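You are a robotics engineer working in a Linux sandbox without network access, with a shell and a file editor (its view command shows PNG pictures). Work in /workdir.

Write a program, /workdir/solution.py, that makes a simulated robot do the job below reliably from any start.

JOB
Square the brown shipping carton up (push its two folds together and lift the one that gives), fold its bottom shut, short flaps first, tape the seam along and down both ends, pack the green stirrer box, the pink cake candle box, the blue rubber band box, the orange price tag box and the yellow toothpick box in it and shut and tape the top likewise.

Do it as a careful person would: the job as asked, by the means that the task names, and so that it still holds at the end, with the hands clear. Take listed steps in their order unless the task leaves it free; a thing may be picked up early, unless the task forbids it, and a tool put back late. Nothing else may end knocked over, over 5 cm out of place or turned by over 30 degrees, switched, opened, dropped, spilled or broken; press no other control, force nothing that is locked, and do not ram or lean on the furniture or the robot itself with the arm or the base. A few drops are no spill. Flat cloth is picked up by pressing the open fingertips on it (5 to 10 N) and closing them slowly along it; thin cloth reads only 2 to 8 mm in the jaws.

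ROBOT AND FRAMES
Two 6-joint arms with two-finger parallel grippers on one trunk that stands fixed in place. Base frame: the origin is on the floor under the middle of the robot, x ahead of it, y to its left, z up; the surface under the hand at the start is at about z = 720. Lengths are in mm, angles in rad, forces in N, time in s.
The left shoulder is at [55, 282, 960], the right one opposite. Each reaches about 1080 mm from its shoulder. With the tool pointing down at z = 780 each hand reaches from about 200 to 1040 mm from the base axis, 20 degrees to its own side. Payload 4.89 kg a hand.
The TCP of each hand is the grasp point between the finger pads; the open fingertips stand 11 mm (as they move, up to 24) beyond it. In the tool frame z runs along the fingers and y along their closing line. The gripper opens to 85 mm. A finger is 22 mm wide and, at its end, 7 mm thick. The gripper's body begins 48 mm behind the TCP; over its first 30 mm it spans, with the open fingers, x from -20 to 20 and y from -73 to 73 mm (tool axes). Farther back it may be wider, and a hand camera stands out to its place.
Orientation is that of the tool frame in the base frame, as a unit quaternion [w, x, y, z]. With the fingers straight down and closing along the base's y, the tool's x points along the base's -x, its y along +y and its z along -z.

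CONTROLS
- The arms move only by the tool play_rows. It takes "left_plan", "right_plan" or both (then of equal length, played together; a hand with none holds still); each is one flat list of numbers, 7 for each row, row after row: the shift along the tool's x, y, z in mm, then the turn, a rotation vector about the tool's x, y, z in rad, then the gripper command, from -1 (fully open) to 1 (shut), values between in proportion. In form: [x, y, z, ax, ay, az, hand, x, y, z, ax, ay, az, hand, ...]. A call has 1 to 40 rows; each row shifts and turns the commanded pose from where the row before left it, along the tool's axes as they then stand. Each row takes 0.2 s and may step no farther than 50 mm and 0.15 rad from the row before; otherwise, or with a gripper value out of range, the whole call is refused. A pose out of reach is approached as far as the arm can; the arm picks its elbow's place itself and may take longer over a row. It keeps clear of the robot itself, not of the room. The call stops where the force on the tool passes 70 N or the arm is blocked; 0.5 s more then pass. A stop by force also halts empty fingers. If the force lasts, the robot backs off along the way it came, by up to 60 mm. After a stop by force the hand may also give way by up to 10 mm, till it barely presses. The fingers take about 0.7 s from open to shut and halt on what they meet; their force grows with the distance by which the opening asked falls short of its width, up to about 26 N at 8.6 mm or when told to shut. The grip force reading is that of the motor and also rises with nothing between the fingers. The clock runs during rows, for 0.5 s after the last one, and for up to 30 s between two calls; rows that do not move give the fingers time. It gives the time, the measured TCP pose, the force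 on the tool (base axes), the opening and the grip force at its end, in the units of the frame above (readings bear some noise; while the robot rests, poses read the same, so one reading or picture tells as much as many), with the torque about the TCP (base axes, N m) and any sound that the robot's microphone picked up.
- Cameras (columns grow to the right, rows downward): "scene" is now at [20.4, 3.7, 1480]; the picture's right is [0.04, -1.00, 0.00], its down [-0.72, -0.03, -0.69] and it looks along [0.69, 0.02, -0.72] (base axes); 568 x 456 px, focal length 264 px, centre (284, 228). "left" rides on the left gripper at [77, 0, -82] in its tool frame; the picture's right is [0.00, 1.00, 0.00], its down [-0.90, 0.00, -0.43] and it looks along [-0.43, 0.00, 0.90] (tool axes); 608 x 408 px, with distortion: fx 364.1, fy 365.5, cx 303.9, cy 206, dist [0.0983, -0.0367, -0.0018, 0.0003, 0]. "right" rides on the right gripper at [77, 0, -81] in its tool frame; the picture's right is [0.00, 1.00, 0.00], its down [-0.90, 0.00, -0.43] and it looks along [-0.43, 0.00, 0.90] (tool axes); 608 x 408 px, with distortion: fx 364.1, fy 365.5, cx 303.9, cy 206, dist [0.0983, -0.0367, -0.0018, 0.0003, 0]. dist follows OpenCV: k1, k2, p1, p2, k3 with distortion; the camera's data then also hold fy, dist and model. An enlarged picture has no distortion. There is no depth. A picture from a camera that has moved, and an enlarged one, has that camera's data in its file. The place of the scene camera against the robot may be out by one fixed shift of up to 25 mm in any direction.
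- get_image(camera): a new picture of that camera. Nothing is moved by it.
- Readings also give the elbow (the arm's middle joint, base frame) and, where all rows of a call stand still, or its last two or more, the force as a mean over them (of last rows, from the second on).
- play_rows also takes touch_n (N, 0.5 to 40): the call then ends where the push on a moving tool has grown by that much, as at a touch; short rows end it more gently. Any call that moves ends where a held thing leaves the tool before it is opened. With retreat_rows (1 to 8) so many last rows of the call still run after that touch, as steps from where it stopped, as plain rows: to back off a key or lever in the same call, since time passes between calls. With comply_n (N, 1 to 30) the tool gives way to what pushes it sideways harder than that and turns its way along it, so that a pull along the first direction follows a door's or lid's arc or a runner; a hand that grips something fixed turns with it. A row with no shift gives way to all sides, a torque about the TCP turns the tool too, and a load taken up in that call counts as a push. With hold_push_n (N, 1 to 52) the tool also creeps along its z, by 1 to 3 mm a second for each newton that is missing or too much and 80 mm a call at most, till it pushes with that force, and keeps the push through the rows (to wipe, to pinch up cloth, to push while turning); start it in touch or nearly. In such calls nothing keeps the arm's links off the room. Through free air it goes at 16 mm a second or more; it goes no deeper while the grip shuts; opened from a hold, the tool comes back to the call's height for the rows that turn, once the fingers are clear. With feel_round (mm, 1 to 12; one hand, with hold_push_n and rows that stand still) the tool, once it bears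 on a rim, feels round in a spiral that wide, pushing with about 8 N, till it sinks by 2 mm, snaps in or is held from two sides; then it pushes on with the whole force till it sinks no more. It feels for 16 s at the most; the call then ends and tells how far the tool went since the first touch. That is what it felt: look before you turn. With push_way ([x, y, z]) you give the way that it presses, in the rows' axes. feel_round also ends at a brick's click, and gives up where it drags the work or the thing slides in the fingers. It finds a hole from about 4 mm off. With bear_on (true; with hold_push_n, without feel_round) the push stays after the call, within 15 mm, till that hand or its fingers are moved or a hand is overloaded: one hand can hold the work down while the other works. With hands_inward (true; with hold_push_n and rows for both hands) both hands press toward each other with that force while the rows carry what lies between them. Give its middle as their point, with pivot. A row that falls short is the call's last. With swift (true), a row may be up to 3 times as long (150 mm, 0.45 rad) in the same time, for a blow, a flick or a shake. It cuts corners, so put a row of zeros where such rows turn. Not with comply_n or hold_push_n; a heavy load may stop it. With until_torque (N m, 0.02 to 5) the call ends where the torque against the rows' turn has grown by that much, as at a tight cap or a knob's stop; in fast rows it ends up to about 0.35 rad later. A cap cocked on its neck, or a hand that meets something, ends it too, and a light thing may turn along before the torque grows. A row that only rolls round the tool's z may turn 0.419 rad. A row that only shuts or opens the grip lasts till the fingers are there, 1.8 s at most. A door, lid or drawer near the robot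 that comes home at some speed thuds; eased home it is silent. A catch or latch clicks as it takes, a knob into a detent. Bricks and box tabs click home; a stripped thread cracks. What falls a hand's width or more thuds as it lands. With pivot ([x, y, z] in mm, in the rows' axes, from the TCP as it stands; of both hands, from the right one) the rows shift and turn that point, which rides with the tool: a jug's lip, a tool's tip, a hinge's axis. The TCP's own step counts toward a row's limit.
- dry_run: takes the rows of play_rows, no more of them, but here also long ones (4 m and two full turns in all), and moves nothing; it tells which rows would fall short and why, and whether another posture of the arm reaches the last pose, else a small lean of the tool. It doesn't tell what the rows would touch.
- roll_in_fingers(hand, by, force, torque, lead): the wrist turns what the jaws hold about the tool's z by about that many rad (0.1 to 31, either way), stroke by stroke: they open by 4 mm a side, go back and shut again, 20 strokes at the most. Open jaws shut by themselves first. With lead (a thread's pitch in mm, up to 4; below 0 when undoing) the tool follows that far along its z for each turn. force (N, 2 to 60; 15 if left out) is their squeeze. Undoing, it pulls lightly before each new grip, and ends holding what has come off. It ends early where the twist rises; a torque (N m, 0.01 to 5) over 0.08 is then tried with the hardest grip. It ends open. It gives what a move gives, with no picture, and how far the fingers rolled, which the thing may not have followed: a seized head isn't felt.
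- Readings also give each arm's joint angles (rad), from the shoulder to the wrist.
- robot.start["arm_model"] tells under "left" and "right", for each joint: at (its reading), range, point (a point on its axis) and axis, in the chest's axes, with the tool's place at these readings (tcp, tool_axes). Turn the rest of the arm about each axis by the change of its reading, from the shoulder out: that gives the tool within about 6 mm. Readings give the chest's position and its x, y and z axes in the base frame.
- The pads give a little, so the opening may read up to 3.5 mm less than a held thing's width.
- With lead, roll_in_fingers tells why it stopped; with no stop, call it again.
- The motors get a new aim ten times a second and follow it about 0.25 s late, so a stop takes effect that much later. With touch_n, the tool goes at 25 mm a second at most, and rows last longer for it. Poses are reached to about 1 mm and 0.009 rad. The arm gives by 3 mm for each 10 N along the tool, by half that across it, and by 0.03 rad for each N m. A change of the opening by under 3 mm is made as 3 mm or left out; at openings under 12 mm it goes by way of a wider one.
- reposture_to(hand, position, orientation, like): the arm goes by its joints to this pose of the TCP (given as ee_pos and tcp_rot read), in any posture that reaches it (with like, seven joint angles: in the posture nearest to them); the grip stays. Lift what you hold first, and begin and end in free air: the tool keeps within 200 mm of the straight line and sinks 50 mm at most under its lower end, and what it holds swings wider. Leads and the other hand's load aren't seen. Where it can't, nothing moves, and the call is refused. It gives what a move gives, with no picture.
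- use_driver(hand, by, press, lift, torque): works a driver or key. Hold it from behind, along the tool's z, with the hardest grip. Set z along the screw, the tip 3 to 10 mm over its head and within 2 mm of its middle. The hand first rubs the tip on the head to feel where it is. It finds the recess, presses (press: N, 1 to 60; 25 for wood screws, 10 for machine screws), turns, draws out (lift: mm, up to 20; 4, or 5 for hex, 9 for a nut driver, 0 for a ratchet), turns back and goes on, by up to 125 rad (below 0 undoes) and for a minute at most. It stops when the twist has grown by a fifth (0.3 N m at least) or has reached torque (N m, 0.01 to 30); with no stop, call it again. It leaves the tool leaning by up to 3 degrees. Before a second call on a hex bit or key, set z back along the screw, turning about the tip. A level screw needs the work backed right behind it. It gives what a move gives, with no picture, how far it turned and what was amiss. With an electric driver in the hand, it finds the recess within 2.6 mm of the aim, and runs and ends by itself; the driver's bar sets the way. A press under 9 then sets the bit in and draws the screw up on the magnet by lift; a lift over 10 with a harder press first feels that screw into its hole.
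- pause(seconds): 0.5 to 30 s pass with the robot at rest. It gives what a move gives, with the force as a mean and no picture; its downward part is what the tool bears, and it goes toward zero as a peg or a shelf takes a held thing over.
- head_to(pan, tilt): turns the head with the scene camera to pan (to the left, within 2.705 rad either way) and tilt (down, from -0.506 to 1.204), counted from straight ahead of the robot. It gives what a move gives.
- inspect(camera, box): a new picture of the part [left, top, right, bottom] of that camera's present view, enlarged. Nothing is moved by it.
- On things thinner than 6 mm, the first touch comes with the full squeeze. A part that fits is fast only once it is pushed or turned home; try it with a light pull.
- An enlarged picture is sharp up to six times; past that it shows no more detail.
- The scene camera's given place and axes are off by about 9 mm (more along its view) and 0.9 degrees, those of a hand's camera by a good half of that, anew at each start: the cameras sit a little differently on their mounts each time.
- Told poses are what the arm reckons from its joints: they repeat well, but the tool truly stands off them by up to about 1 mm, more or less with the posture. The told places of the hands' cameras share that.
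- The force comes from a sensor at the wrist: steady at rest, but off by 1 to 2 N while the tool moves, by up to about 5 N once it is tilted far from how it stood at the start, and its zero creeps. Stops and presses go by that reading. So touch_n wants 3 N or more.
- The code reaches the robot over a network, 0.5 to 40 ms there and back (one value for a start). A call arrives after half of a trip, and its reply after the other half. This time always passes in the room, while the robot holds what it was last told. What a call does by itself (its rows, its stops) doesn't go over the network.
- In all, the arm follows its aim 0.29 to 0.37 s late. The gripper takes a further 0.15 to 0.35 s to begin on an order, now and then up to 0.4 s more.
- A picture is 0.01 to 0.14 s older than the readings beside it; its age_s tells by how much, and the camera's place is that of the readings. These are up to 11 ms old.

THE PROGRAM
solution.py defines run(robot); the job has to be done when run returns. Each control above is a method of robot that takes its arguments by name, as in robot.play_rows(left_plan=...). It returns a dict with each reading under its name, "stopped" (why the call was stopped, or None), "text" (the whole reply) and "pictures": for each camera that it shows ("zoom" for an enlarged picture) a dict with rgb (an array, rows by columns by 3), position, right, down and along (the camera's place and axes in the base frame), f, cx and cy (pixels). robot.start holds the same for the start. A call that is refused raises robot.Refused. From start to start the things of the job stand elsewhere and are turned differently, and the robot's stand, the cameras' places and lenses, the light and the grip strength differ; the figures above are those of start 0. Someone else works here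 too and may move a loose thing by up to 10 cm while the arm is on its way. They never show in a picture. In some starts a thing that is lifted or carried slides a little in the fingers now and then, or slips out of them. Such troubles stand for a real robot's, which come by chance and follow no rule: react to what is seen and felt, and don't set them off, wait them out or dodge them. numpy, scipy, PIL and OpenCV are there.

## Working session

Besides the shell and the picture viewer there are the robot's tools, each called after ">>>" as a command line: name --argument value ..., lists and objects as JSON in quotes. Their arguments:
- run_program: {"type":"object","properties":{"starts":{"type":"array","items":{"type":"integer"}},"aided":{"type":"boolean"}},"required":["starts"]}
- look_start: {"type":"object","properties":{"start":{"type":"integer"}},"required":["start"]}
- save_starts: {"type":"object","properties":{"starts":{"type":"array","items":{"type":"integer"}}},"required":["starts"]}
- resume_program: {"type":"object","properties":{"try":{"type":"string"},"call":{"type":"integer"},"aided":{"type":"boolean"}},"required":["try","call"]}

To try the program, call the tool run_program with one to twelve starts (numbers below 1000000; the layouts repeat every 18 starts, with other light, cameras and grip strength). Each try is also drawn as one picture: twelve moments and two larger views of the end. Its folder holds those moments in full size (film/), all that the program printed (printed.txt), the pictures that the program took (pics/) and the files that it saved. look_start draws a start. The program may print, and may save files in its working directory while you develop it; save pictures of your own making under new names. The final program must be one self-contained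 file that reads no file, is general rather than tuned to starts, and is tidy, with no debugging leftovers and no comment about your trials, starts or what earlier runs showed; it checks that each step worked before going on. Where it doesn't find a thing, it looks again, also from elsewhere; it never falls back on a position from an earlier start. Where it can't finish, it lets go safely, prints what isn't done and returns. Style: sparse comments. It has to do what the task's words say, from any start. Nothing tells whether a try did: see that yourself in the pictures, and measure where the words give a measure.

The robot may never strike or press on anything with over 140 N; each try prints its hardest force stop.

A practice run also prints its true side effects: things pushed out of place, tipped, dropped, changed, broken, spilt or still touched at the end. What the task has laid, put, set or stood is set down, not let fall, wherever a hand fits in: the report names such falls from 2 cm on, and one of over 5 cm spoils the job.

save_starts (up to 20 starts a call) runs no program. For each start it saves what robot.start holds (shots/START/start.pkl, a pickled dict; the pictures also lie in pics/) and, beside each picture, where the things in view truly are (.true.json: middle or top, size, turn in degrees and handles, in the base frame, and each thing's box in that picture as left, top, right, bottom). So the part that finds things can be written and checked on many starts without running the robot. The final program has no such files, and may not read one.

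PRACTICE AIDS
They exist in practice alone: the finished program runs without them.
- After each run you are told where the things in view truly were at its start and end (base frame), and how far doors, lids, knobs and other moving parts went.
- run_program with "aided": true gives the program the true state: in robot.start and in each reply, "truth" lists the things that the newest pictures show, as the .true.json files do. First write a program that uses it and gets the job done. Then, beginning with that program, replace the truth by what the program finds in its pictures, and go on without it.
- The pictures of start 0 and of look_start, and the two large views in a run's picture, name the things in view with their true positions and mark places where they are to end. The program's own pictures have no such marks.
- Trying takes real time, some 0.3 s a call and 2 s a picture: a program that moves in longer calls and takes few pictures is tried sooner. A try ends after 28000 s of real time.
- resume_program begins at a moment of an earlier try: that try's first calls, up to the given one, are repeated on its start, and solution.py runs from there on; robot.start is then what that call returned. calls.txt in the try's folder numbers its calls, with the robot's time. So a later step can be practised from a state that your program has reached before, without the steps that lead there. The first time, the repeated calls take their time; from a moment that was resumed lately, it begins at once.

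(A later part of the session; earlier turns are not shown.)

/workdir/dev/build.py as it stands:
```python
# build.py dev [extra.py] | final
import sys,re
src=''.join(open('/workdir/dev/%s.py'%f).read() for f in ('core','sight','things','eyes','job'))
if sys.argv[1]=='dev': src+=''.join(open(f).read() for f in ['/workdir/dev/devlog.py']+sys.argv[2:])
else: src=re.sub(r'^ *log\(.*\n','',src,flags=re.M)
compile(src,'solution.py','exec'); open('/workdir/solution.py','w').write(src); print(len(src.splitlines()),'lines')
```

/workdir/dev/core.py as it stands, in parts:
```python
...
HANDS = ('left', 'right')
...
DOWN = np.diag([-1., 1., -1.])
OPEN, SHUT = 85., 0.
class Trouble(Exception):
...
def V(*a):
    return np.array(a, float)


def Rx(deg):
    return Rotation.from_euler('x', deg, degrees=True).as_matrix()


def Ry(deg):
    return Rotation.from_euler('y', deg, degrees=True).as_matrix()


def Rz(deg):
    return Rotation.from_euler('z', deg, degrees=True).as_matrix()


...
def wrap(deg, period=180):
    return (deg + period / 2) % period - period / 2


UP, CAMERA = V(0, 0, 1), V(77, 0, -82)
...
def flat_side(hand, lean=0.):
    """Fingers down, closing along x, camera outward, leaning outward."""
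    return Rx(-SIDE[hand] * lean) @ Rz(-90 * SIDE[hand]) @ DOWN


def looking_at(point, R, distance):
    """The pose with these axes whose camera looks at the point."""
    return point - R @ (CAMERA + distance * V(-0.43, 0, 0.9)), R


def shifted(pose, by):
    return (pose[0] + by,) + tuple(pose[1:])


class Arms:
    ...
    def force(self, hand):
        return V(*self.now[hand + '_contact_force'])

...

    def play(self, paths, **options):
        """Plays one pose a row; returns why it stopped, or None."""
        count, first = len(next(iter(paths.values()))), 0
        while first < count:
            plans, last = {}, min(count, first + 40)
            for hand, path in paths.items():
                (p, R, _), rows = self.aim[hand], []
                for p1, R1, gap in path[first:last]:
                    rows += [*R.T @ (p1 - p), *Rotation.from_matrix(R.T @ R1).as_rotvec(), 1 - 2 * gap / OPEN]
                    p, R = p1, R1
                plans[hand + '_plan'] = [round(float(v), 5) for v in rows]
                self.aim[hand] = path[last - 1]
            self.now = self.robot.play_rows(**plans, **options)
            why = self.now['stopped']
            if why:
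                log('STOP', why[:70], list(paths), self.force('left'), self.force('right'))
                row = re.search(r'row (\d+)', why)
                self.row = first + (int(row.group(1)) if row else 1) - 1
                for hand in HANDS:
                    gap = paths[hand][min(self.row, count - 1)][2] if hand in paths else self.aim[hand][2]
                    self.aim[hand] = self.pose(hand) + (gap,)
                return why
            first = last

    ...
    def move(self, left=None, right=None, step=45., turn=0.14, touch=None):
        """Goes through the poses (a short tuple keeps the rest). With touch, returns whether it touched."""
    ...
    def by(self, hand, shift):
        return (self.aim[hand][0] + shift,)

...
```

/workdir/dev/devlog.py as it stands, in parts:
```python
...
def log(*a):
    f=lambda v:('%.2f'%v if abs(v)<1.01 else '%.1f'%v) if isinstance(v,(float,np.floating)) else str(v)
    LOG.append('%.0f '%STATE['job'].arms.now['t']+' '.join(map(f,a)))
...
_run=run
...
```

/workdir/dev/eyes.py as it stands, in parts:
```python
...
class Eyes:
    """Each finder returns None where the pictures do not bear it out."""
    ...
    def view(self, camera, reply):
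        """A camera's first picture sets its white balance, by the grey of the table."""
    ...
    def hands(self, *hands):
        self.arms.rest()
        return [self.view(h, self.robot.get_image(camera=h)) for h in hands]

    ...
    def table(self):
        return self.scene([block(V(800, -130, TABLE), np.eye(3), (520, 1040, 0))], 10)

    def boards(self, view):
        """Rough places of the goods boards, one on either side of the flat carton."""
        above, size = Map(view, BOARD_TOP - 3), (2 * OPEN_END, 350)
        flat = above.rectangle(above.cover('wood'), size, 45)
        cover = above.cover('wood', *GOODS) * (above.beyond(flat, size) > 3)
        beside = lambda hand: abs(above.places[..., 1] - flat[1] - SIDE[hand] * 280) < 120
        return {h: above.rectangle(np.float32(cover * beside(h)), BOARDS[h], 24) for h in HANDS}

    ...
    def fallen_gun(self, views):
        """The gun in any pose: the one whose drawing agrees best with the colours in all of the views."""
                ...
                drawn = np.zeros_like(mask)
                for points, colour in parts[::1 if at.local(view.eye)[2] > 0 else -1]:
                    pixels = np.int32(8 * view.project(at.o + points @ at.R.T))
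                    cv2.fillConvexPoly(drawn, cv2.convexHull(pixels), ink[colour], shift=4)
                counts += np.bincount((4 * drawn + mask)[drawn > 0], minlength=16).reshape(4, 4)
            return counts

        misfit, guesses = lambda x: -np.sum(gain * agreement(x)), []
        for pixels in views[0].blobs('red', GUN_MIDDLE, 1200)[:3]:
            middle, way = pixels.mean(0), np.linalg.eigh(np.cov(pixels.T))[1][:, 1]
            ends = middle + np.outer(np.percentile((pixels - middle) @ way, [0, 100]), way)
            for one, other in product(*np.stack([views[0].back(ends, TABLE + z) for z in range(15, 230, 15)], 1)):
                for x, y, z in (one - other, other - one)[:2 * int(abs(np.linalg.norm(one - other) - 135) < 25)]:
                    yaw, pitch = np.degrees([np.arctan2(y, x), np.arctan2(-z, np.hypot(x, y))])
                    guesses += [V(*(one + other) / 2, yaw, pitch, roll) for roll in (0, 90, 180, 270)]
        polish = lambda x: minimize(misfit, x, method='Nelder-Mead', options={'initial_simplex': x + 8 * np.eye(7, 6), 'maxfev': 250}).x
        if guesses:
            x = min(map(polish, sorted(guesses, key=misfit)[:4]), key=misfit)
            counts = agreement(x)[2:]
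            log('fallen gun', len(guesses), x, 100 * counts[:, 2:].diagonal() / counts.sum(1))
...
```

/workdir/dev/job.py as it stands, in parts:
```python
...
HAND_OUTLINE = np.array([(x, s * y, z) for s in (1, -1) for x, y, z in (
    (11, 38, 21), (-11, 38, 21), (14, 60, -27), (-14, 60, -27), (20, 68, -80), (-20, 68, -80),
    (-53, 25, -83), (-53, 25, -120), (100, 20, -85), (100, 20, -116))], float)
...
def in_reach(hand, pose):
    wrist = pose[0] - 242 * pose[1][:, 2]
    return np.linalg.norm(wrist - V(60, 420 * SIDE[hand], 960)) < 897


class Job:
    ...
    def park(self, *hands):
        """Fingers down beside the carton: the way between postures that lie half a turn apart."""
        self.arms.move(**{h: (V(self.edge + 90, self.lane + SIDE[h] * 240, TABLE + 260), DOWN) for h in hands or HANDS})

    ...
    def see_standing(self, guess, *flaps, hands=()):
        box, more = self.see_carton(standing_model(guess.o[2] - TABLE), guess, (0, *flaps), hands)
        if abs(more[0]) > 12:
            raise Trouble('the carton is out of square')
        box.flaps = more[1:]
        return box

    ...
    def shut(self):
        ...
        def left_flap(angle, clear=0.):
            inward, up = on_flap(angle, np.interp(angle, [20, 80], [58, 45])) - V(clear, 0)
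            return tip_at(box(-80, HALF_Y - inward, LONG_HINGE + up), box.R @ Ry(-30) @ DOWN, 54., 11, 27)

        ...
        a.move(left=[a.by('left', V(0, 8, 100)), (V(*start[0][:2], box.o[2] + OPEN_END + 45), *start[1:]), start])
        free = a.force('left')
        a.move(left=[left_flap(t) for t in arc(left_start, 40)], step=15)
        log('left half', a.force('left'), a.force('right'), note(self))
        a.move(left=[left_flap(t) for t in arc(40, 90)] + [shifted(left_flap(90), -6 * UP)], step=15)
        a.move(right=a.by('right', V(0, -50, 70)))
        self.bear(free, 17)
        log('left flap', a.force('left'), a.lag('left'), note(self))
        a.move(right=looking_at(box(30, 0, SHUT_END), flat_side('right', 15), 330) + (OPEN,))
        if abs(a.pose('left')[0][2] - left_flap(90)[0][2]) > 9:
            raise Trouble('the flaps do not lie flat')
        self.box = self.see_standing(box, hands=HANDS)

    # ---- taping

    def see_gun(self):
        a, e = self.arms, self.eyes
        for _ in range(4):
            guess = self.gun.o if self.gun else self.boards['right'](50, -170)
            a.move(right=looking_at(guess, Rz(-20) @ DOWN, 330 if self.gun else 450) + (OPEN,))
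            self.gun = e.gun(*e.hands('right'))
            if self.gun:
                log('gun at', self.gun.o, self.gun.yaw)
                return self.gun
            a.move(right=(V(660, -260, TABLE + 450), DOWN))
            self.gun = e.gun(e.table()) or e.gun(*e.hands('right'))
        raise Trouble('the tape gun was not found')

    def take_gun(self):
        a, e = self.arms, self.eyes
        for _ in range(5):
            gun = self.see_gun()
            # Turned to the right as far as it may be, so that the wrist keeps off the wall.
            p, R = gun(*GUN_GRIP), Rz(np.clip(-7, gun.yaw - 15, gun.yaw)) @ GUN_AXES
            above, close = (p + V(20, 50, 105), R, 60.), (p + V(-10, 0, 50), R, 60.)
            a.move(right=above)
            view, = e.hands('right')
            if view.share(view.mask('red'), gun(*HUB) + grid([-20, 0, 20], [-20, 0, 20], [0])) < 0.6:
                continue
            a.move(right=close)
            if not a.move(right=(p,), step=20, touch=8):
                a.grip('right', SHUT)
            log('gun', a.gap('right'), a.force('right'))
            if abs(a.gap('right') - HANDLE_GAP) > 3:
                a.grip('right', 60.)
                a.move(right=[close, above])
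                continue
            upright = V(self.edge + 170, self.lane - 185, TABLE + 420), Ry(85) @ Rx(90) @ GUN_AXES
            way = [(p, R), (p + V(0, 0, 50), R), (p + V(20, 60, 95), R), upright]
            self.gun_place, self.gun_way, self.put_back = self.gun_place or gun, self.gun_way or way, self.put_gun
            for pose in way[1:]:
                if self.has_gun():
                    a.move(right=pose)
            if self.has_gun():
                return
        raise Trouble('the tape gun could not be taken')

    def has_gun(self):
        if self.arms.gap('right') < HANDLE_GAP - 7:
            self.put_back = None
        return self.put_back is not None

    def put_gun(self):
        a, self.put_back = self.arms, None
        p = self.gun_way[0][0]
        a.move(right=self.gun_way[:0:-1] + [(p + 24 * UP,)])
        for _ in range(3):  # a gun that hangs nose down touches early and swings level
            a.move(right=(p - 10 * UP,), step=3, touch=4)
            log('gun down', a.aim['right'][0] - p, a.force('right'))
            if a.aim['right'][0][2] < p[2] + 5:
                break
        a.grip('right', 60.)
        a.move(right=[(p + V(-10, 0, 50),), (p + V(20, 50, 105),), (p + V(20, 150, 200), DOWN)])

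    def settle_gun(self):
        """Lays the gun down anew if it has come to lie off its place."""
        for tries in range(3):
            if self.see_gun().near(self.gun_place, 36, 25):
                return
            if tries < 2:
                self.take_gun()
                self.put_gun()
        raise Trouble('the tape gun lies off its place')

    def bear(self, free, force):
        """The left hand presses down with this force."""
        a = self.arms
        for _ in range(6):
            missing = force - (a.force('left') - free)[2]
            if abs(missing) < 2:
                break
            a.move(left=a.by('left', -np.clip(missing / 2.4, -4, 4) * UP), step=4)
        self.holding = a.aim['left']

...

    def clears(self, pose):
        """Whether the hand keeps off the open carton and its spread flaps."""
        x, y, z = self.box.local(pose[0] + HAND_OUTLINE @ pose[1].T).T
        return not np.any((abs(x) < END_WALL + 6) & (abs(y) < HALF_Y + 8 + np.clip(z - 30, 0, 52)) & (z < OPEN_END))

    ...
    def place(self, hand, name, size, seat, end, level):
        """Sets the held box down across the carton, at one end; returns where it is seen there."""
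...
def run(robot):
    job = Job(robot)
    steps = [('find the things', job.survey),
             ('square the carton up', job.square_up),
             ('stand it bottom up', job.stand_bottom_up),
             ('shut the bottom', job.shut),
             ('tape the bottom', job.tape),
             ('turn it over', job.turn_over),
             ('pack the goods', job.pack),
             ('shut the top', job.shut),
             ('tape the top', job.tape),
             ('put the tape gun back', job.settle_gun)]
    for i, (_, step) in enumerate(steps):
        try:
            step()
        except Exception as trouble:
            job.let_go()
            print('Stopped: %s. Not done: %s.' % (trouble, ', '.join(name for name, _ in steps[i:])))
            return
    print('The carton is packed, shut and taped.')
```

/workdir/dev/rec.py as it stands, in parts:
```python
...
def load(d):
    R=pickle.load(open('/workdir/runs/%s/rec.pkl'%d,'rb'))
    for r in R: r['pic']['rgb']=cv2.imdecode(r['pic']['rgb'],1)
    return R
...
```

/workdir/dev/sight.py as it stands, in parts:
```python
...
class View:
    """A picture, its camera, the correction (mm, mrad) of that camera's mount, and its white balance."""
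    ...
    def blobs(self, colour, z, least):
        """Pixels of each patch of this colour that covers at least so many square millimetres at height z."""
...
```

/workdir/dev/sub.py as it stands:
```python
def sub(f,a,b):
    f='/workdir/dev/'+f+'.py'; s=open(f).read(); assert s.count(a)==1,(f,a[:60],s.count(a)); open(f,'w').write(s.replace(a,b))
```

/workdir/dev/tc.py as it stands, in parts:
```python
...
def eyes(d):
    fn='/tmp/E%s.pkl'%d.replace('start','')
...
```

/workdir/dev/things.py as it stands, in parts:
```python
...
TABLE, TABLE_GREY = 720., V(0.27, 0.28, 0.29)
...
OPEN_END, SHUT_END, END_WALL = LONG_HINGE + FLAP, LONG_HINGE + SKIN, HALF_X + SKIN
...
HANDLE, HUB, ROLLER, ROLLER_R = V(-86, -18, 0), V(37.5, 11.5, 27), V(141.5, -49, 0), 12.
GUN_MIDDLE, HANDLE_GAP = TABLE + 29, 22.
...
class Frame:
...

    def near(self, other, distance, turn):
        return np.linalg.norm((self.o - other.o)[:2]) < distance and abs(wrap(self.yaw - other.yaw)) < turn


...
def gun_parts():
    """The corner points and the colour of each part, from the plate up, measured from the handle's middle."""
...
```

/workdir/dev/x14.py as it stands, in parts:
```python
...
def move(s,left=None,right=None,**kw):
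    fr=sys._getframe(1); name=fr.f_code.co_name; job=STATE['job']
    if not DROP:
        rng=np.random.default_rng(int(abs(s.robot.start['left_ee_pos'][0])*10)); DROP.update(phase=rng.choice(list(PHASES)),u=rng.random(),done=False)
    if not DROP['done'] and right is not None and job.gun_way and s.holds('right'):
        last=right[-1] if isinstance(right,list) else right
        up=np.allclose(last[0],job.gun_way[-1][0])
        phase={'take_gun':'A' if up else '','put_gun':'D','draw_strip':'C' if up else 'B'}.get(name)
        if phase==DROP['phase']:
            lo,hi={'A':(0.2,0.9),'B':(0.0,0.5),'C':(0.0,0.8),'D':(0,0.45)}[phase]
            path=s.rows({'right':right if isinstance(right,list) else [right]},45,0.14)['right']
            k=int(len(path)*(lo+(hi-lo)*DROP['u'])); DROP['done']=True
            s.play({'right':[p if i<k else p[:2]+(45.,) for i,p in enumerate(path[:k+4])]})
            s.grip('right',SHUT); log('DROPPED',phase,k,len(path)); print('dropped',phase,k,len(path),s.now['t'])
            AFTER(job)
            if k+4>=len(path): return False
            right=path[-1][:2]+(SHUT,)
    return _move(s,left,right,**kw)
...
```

View /workdir/runs/067_start7242/film.png

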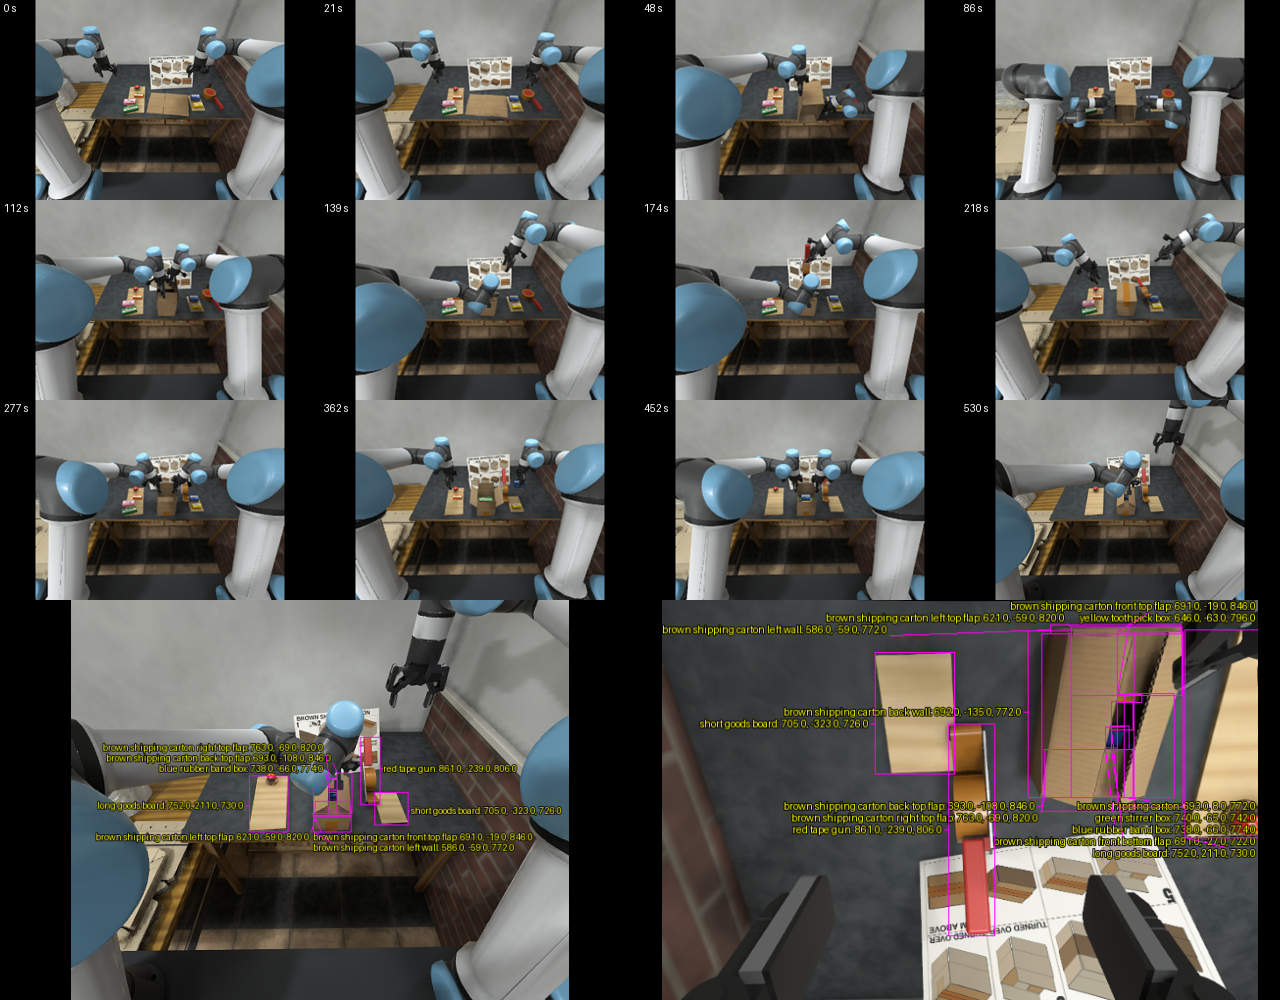

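```bash
cd /workdir
cp dev/job.py dev/old/job_d.py; cp dev/core.py dev/old/core_d.py; cp dev/things.py dev/old/things_d.py; cp dev/eyes.py dev/old/eyes_d.py
cat > /tmp/ed.py <<'EOF'
exec(open('/workdir/dev/sub.py').read())
sub('core','''    def play(self, paths, **options):
        """Plays one pose a row; returns why it stopped, or None."""
        count, first = len(next(iter(paths.values()))), 0
        while first < count:
            plans, last = {}, min(count, first + 40)
            for hand, path in paths.items():
                (p, R, _), rows = self.aim[hand], []
                for p1, R1, gap in path[first:last]:
                    rows += [*R.T @ (p1 - p), *Rotation.from_matrix(R.T @ R1).as_rotvec(), 1 - 2 * gap / OPEN]
                    p, R = p1, R1
                plans[hand + '_plan'] = [round(float(v), 5) for v in rows]
                self.aim[hand] = path[last - 1]
''','''    def plan(self, hand, path):
        (p, R, _), rows = self.aim[hand], []
        for p1, R1, gap in path:
            rows += [*R.T @ (p1 - p), *Rotation.from_matrix(R.T @ R1).as_rotvec(), 1 - 2 * gap / OPEN]
            p, R = p1, R1
        return {hand + '_plan': [round(float(v), 5) for v in rows]}

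    def reaches(self, hand, way):
        text = self.robot.dry_run(**self.plan(hand, way))['text']
        log('dry', text[:150])
        return 'fall short' not in text

    def play(self, paths, **options):
        """Plays one pose a row; returns why it stopped, or None."""
        count, first = len(next(iter(paths.values()))), 0
        while first < count:
            plans, last = {}, min(count, first + 40)
            for hand, path in paths.items():
                plans.update(self.plan(hand, path[first:last]))
                self.aim[hand] = path[last - 1]
''')
sub('things','''    def near(self, other, distance, turn):
        return np.linalg.norm((self.o - other.o)[:2]) < distance and abs(wrap(self.yaw - other.yaw)) < turn
''','''    def near(self, other, distance, turn, period=180):
        return np.linalg.norm((self.o - other.o)[:2]) < distance and abs(wrap(self.yaw - other.yaw, period)) < turn
''')
sub('job','''        a.move(right=looking_at(box(30, 0, SHUT_END), flat_side('right', 15), 330) + (OPEN,))
        if abs(a.pose('left')[0][2] - left_flap(90)[0][2]) > 9:
            raise Trouble('the flaps do not lie flat')
        self.box = self.see_standing(box, hands=HANDS)

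    # ---- taping

    def see_gun(self):
        a, e = self.arms, self.eyes
        for _ in range(4):
            guess = self.gun.o if self.gun else self.boards['right'](50, -170)
            a.move(right=looking_at(guess, Rz(-20) @ DOWN, 330 if self.gun else 450) + (OPEN,))
            self.gun = e.gun(*e.hands('right'))
            if self.gun:
                log('gun at', self.gun.o, self.gun.yaw)
                return self.gun
            a.move(right=(V(660, -260, TABLE + 450), DOWN))
            self.gun = e.gun(e.table()) or e.gun(*e.hands('right'))
        raise Trouble('the tape gun was not found')
''','''        self.see_shut(*HANDS)
        if abs(a.pose('left')[0][2] - left_flap(90)[0][2]) > 9:
            raise Trouble('the flaps do not lie flat')

    def see_shut(self, *hands):
        self.arms.move(right=looking_at(self.box(30, 0, SHUT_END), flat_side('right', 15), 330) + (OPEN,))
        self.box = self.see_standing(self.box, hands=hands)

    # ---- the tape gun

    def see_gun(self):
        a, e = self.arms, self.eyes
        for _ in range(6):
            guess = self.gun.o if self.gun else self.boards['right'](50, -170)
            a.move(right=looking_at(guess, Rz(-20) @ DOWN, 330 if self.gun else 450) + (OPEN,))
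            self.gun = e.gun(*e.hands('right'))
            if self.gun and self.gun.near(self.gun_place or self.gun, 110, 35, 360):
                log('gun at', self.gun.o, self.gun.yaw)
                return self.gun
            if self.gun_place:
                self.fetch_gun()
                self.gun = self.gun_place
            else:
                a.move(right=(V(660, -260, TABLE + 450), DOWN))
                self.gun = e.gun(e.table()) or e.gun(*e.hands('right'))
        raise Trouble('the tape gun was not found at its place')

    def find_gun(self):
        """Looks for a fallen gun all over the right side of the table, then closely."""
        a, e = self.arms, self.eyes

        def around(point, distance):
            views, side = [], 1 if point[1] > self.lane - 220 else -1  # the camera keeps off the wall
            for turn in (90, 20):
                for lean in range(0, 46, 5):
                    pose = looking_at(point, Ry(-lean) @ Rz(side * turn) @ DOWN, distance) + (OPEN,)
                    if in_reach('right', pose) and a.reaches('right', [pose]):
                        a.move(right=pose)
                        views += e.hands('right')
                        break
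            return e.fallen_gun(views)

        for x, y in ((270, -150), (160, -340), (270, 50)):
            rough = around(V(self.edge + x, self.lane + y, TABLE), 520)
            gun = rough and around(rough(-30, 0), 440)
            if gun:
                return gun
        raise Trouble('the tape gun fell and was not found again')

    def ways_to_fetch(self, gun, quarter):
        """The ways to the fallen gun's handle and from there to its place, the most upright hand first."""
        # A gun on edge is set down leaning to the side away from the wall, and sinks onto its plate.
        goal = Frame(self.gun_place.o, self.gun_place.yaw + 180 * (quarter < 0), 0, 45 * quarter)
        goal.o[2] = TABLE - min(((points + HANDLE) @ goal.R[2]).min() for points, _ in gun_parts())
        middle = V(self.edge + 150, self.lane - 260, TABLE + 320)
        halfway = lambda R: (middle, Rz((wrap(np.degrees(np.arctan2(-R[0, 1], R[1, 1])) + 20, 360) - 20) / 2) @ DOWN, 50.)
        choices = product((-55, -85), (0, 180), range(-30, 46, 15), range(-20, 21, 10))
        for x, turn, lean, aside in sorted(choices, key=lambda c: -c[0] + abs(c[2]) + 2 * abs(c[3])):
            grip, axes = V(x, HANDLE[1], 0), Rx(-90 * quarter) @ Ry(-lean) @ Rz(turn) @ DOWN
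            poses = []
            for frame, R in ((gun, gun.R @ Rx(aside) @ axes), (goal, goal.R @ axes)):
                p = frame(*grip)
                p[2] = max(p[2], TABLE + 5 - (HAND_OUTLINE @ R[2]).min())
                poses += [[halfway(R), (V(*(p - 110 * R[:, 2])[:2], middle[2]), R, 50.), (p - 110 * R[:, 2], R, 50.), (p, R, 50.)]]
            there, back = poses
            hand = grip + HAND_OUTLINE @ axes.T
            on_roll = np.any((np.hypot(*(hand - HUB)[:, :2].T) < 58) & (abs(hand[:, 2]) < 32))
            if not on_roll and all(in_reach('right', p) and self.clears(p, SHUT_END + 8) for p in there + back):
                log('way', x, turn, lean, aside)
                yield there, back

    def fetch_gun(self):
        """Lays a fallen gun down at its place."""
        a = self.arms
        self.see_shut('right')
        gun = self.find_gun()
        quarter = round(wrap(gun.roll, 360) / 90)
        if abs(quarter) == 2:
            raise Trouble('the tape gun fell and lies upside down')
        for there, back in self.ways_to_fetch(gun, quarter):
            if a.reaches('right', there + there[::-1] + back):
                break
        else:
            raise Trouble('the tape gun fell and lies out of reach')
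        a.move(right=there[:-1])
        a.move(right=there[-1], step=15, touch=5)
        a.grip('right', SHUT)
        log('fetch', quarter, a.aim['right'][0] - there[-1][0], a.gap('right'), a.force('right'))
        if abs(a.gap('right') - HANDLE_GAP - 7 * abs(quarter)) < 4:
            p, R, _ = back[-1]
            self.put_back = lambda: self.lay_gun([back[1][:2], (p + 110 * UP, R)], p, R)
            self.carry([a.by('right', 150 * UP), there[1][:2], there[0][:2], back[0][:2]])
            self.put_back()
            a.move(right=back[-2::-1])
        else:
            a.grip('right', 50.)
            a.move(right=there[-2::-1])
''')
sub('job','''            for pose in way[1:]:
                if self.has_gun():
                    a.move(right=pose)
            if self.has_gun():
                return
''','''            if self.carry(way[1:]):
                return
''')
sub('job','''    def put_gun(self):
        a, self.put_back = self.arms, None
        p = self.gun_way[0][0]
        a.move(right=self.gun_way[:0:-1] + [(p + 24 * UP,)])
        for _ in range(3):  # a gun that hangs nose down touches early and swings level
            a.move(right=(p - 10 * UP,), step=3, touch=4)
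            log('gun down', a.aim['right'][0] - p, a.force('right'))
            if a.aim['right'][0][2] < p[2] + 5:
                break
        a.grip('right', 60.)
        a.move(right=[(p + V(-10, 0, 50),), (p + V(20, 50, 105),), (p + V(20, 150, 200), DOWN)])
''','''    def carry(self, way):
        """Goes on for as long as the gun stays in the hand."""
        for pose in way:
            if self.has_gun():
                self.arms.move(right=pose)
        return self.has_gun()

    def lay_gun(self, way, p):
        """Carries the gun along the way and lowers the hand to p; False if the gun was lost before."""
        a = self.arms
        if not self.carry(way):
            return False
        for _ in range(3):  # a gun that hangs nose down touches early and swings level
            a.move(right=(p - 10 * UP,), step=3, touch=4)
            log('gun down', a.aim['right'][0] - p, a.force('right'))
            if a.aim['right'][0][2] < p[2] + 5:
                break
        a.grip('right', 60.)
        self.put_back = None
        return True

    def put_gun(self):
        p = self.gun_way[0][0]
        if self.lay_gun(self.gun_way[:0:-1] + [(p + 24 * UP,)], p):
            self.arms.move(right=[(p + V(-10, 0, 50),), (p + V(20, 50, 105),), (p + V(20, 150, 200), DOWN)])
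''')
sub('job','''            p, R, _ = back[-1]
            self.put_back = lambda: self.lay_gun([back[1][:2], (p + 110 * UP, R)], p, R)
            self.carry([a.by('right', 150 * UP), there[1][:2], there[0][:2], back[0][:2]])
            self.put_back()
            a.move(right=back[-2::-1])
''','''            p = back[-1][0]
            self.put_back = lay = lambda: self.lay_gun([back[0][:2], back[1][:2], (p + 70 * UP,)], p)
            self.carry([a.by('right', 150 * UP), there[1][:2], there[0][:2]])
            a.move(right=back[-2::-1] if lay() else a.by('right', 100 * UP))
''')
sub('job','''    def bear(self, free, force):''','''    # ---- taping

    def bear(self, free, force):''')
sub('job','''            if self.has_gun():
                self.put_gun()
        raise Trouble('the roller''','''            self.put_gun()
        raise Trouble('the roller''')
sub('job','''    def clears(self, pose):
        """Whether the hand keeps off the open carton and its spread flaps."""''','''    def clears(self, pose, top=OPEN_END):
        """Whether the hand keeps off the carton and its spread flaps."""''')
sub('job','& (z < OPEN_END))','& (z < top))')
sub('job','''             ('tape the bottom', job.tape),
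''','''             ('tape the bottom', job.tape),
             ('lay the tape gun aside', job.settle_gun),
''')
sub('eyes','''        for pixels in views[0].blobs('red', GUN_MIDDLE, 1200)[:3]:
''','''        for view, pixels in ((view, pixels) for view in views for pixels in view.blobs('red', GUN_MIDDLE, 1200)[:3]):
''')
sub('eyes','np.stack([views[0].back(ends','np.stack([view.back(ends')
EOF
python3 /tmp/ed.py
cat > dev/x15.py <<'EOF'
AFTER=lambda job:None
def MAIN(robot):
    turn=Job.turn_over
    def stop(job):
        job.park(); job.eyes.table(); raise Done
    Job.turn_over=stop
    try: _run(robot)
    except Done: print('reached turn_over')
EOF
python3 dev/build.py dev dev/x14.py dev/x15.py; for d in runs/070_*; do echo $d; head -c 330 $d/printed.txt; echo; done
```

```text
1763 lines
runs/070_start8001
dropped D 7 19 228.8
[]

runs/070_start8002
dropped B 3 9 170.5
[]

runs/070_start8003
dropped A 9 15 159.7
[]

runs/070_start8004
dropped C 4 6 223.6
[]

runs/070_start8005
dropped D 0 19 239.0
[]

runs/070_start8006
dropped C 0 6 215.6
[]

runs/070_start8007
dropped B 4 9 192.7
[]

runs/070_start8008
dropped C 3 6 221.5
[]

runs/070_start8009
dropped D 0 19 219.0
[]

runs/070_start8010
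dropped A 6 15 177.2
[]

runs/070_start8011
dropped D 5 19 236.9
[]

runs/070_start8012
dropped C 0 6 232.9
[]
```

```bash
cd /workdir; python3 - <<'EOF'
s=open('dev/x14.py').read()
s=s.replace("fr=sys._getframe(1); name=fr.f_code.co_name; job=STATE['job']","names=[f.function for f in _inspect.stack(0)[1:5]]; name=next((n for n in names if n in('take_gun','put_gun','draw_strip','fetch_gun')),''); job=STATE['job']")
s=s.replace("'put_gun':'D'","'put_gun':'D' if np.allclose(last[0],job.gun_way[2][0]) else ''").replace("'D':(0,0.45)","'D':(0,0.7)")
open('dev/x14.py','w').write(s)
EOF
cat > dev/tw.py <<'EOF'
import sys,glob,time,re as _re; sys.path.insert(0,'/workdir/dev'); import rec
src=''.join(open('/workdir/dev/%s.py'%f).read() for f in ('core','sight','things','eyes','job')); exec(src)
np.set_printoptions(precision=0,suppress=True)
nums=lambda l:[float(v) for v in _re.findall(r'-?\d+\.?\d*',l)]
for d in sorted(glob.glob('/workdir/runs/070_*')):
    R=rec.load(d.split('/')[-1]); e=Eyes.__new__(Eyes); e.gain={}; e.fix={c:np.zeros(6) for c in ('scene','left','right')}
    for c in e.fix: e.view(c,{'pictures':{c:next(r for r in R if r['cam']==c)['pic']}})
    views=[View(r['pic'],r['fix'],e.gain[r['cam']]) for r in R[-1:]]
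    W=[]; log=lambda *a:W.append(a[1:]) if a[0]=='way' else 0
    g=e.fallen_gun(views)
    if not g: print(d[-4:],'none'); continue
    L=open(d+'/log.txt').read().splitlines()
    j=Job.__new__(Job); s=nums([l for l in L if ' survey ' in l][0]); j.edge,j.lane=s[1:3]
    s=nums([l for l in L if 'gun at' in l][0]); j.gun_place=Frame(s[1:4],s[4])
    s=nums([l for l in L if ' carton ' in l][-1]); j.box=Frame((s[1],s[2],TABLE+OPEN_END),s[3])
    q=round(wrap(g.roll,360)/90); t=time.time()
    ways=list(j.ways_to_fetch(g,q)) if abs(q)<2 else []
    print(d[-4:],'handle',g(*HANDLE),'%.0f %.0f %.0f'%(g.yaw,g.pitch,g.roll),'box',j.box.o,len(ways),W[:4],'%.2f s'%(time.time()-t))
EOF
python3 dev/tw.py
```

```text
8001 handle [ 877. -157.  730.] -19 -5 183 box [746. -57. 841.] 0 [] 0.00 s
8002 handle [1011. -143.  756.] 82 26 0 box [689. -55. 841.] 0 [] 0.02 s
8003 handle [ 743. -198.  860.] -106 18 274 box [703. -54. 841.] 55 [(-55, 0, 0, 0), (-55, 180, 0, 0), (-55, 0, -15, 0), (-55, 180, -15, 0)] 0.04 s
8004 handle [1016.  -56.  741.] -150 8 2 box [751. -61. 841.] 0 [] 0.02 s
8005 handle [1028.  -77.  749.] -173 -4 3 box [753. -62. 841.] 0 [] 0.02 s
8006 none
8007 none
8008 handle [ 950. -112.  748.] -150 3 4 box [ 705. -112.  841.] 10 [(-55, 0, -15, 0), (-55, 0, -15, -10), (-55, 0, -15, 10), (-85, 0, -15, 0)] 0.02 s
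8009 handle [906. -42. 763.] -161 -1 -7 box [708. -62. 841.] 3 [(-85, 0, -15, 0), (-85, 0, -15, -10), (-85, 0, -15, -20)] 0.02 s
8010 handle [ 754. -194.  741.] 39 0 176 box [692. -52. 841.] 0 [] 0.00 s
8011 handle [ 960. -255.  738.] -83 1 3 box [ 749. -103.  841.] 18 [(-55, 0, 0, 10), (-55, 180, 0, 10), (-55, 0, -15, 10), (-55, 180, -15, 10)] 0.02 s
8012 none<string>:748: RuntimeWarning: invalid value encountered in divide
```

```bash
cd /workdir; python3 - <<'EOF'
s=open('dev/job.py').read()
i=s.index("    def ways_to_fetch"); j=s.index("    def take_gun")
new='''    def way_down(self, p, R):
        """From above the table's right side to this pose; the hand turns the way round that its last joint allows."""
        middle = V(self.edge + 150, self.lane - 260, TABLE + 320)
        yaw = wrap(np.degrees(np.arctan2(-R[0, 1], R[1, 1])) + 20, 360) - 20
        p = V(*p[:2], max(p[2], TABLE + 5 - (HAND_OUTLINE @ R[2]).min()))
        return [(middle, Rz(yaw / 2) @ DOWN), (V(p[0], (p[1] + middle[1]) / 2, TABLE + 230), R), (p - 110 * R[:, 2], R), (p, R)]

    def ways_to_fetch(self, gun, quarter):
        """The ways down to the fallen gun's handle and down to its place, with the hand as upright as may be."""
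        # A gun that stands on edge is set down with the hand leaning off the wall, and sinks onto its plate.
        goal = Frame(self.gun_place.o, self.gun_place.yaw + 180 * (quarter < 0), 0, 45 * quarter)
        goal.o[2] = TABLE - min(((points + HANDLE) @ goal.R[2]).min() for points, _ in gun_parts())
        choices = product((55, 85), (0, 180), range(-35, 46, 10), range(-20, 21, 10))
        for back, turn, lean, aside in sorted(choices, key=lambda c: c[0] + abs(c[2]) + 2 * abs(c[3])):
            grip, axes = V(-back, HANDLE[1], 0), Rx(-90 * quarter) @ Ry(-lean) @ Rz(turn) @ DOWN
            there, home = self.way_down(gun(*grip), gun.R @ Rx(aside) @ axes), self.way_down(goal(*grip), goal.R @ axes)
            x, y, z = (grip + HAND_OUTLINE @ axes.T - HUB).T
            on_roll = np.any((np.hypot(x, y) < 58) & (abs(z + HUB[2]) < 32))
            if not on_roll and all(in_reach('right', p) and self.clears(p, SHUT_END + 8) for p in there[2:] + home[2:]):
                log('way', back, turn, lean, aside)
                if self.arms.reaches('right', there + there[1::-1] + home):
                    return there, home
        raise Trouble('the tape gun fell and lies out of reach')

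    def fetch_gun(self):
        """Lays a fallen gun down at its place."""
        a = self.arms
        self.see_shut('right')
        gun = self.find_gun()
        quarter = round(wrap(gun.roll, 360) / 90)
        if abs(quarter) == 2:
            raise Trouble('the tape gun fell and lies upside down')
        there, home = self.ways_to_fetch(gun, quarter)
        a.move(right=[pose + (50.,) for pose in there[:-1]])
        a.move(right=there[-1], step=15, touch=5)
        a.grip('right', SHUT)
        log('fetch', quarter, a.aim['right'][0] - there[-1][0], a.gap('right'), a.force('right'))
        if abs(a.gap('right') - HANDLE_GAP - 7 * abs(quarter)) > 4:
            a.grip('right', 50.)
            a.move(right=there[-2::-1])
            return
        self.put_back = lay = lambda: self.lay_gun(home[:2] + [shifted(home[-1], 70 * UP)], home[-1][0])
        self.carry([a.by('right', 50 * UP), there[1], there[0]])
        a.move(right=home[-2::-1] if lay() else a.by('right', 60 * UP))

'''
open('dev/job.py','w').write(s[:i]+new+s[j:])
exec(open('/workdir/dev/sub.py').read())
sub('core',"self.robot.dry_run(**self.plan(hand, way))['text']","self.robot.dry_run(**self.plan(hand, [pose[:2] + (OPEN,) for pose in way]))['text']")
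t=open('dev/tw.py').read().replace("ways=list(j.ways_to_fetch(g,q)) if abs(q)<2 else []","""j.arms=type('A',(),{'reaches':lambda *a:False})(); ways=W
    with suppress(Trouble): abs(q)<2 and j.ways_to_fetch(g,q)""")
open('dev/tw.py','w').write(t)
EOF
python3 dev/tw.py 2>&1; python3 dev/build.py dev dev/x14.py dev/x15.py
```

```text
<string>:748: RuntimeWarning: invalid value encountered in divide
8001 handle [ 877. -157.  730.] -19 -5 183 box [746. -57. 841.] 0 [] 0.00 s
8002 handle [1011. -143.  756.] 82 26 0 box [689. -55. 841.] 0 [] 0.03 s
8003 handle [ 743. -198.  860.] -106 18 274 box [703. -54. 841.] 100 [(55, 0, -5, 0), (55, 0, 5, 0), (55, 180, -5, 0), (55, 180, 5, 0)] 0.04 s
8004 handle [1016.  -56.  741.] -150 8 2 box [751. -61. 841.] 1 [(55, 0, -15, 10)] 0.02 s
8005 handle [1028.  -77.  749.] -173 -4 3 box [753. -62. 841.] 1 [(55, 0, -25, -20)] 0.02 s
8006 none
8007 none
8008 handle [ 950. -112.  748.] -150 3 4 box [ 705. -112.  841.] 25 [(55, 0, -5, 0), (55, 0, -15, 0), (55, 0, -5, -10), (55, 0, -5, 10)] 0.02 s
8009 handle [906. -42. 763.] -161 -1 -7 box [708. -62. 841.] 4 [(55, 0, -5, -20), (85, 0, -15, 0), (85, 0, -15, -10), (85, 0, -15, -20)] 0.02 s
8010 handle [ 754. -194.  741.] 39 0 176 box [692. -52. 841.] 0 [] 0.00 s
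8011 handle [ 960. -255.  738.] -83 1 3 box [ 749. -103.  841.] 44 [(55, 0, -5, 10), (55, 0, 5, 10), (55, 180, -5, 10), (55, 180, 5, 10)] 0.03 s
8012 none
1760 lines
```

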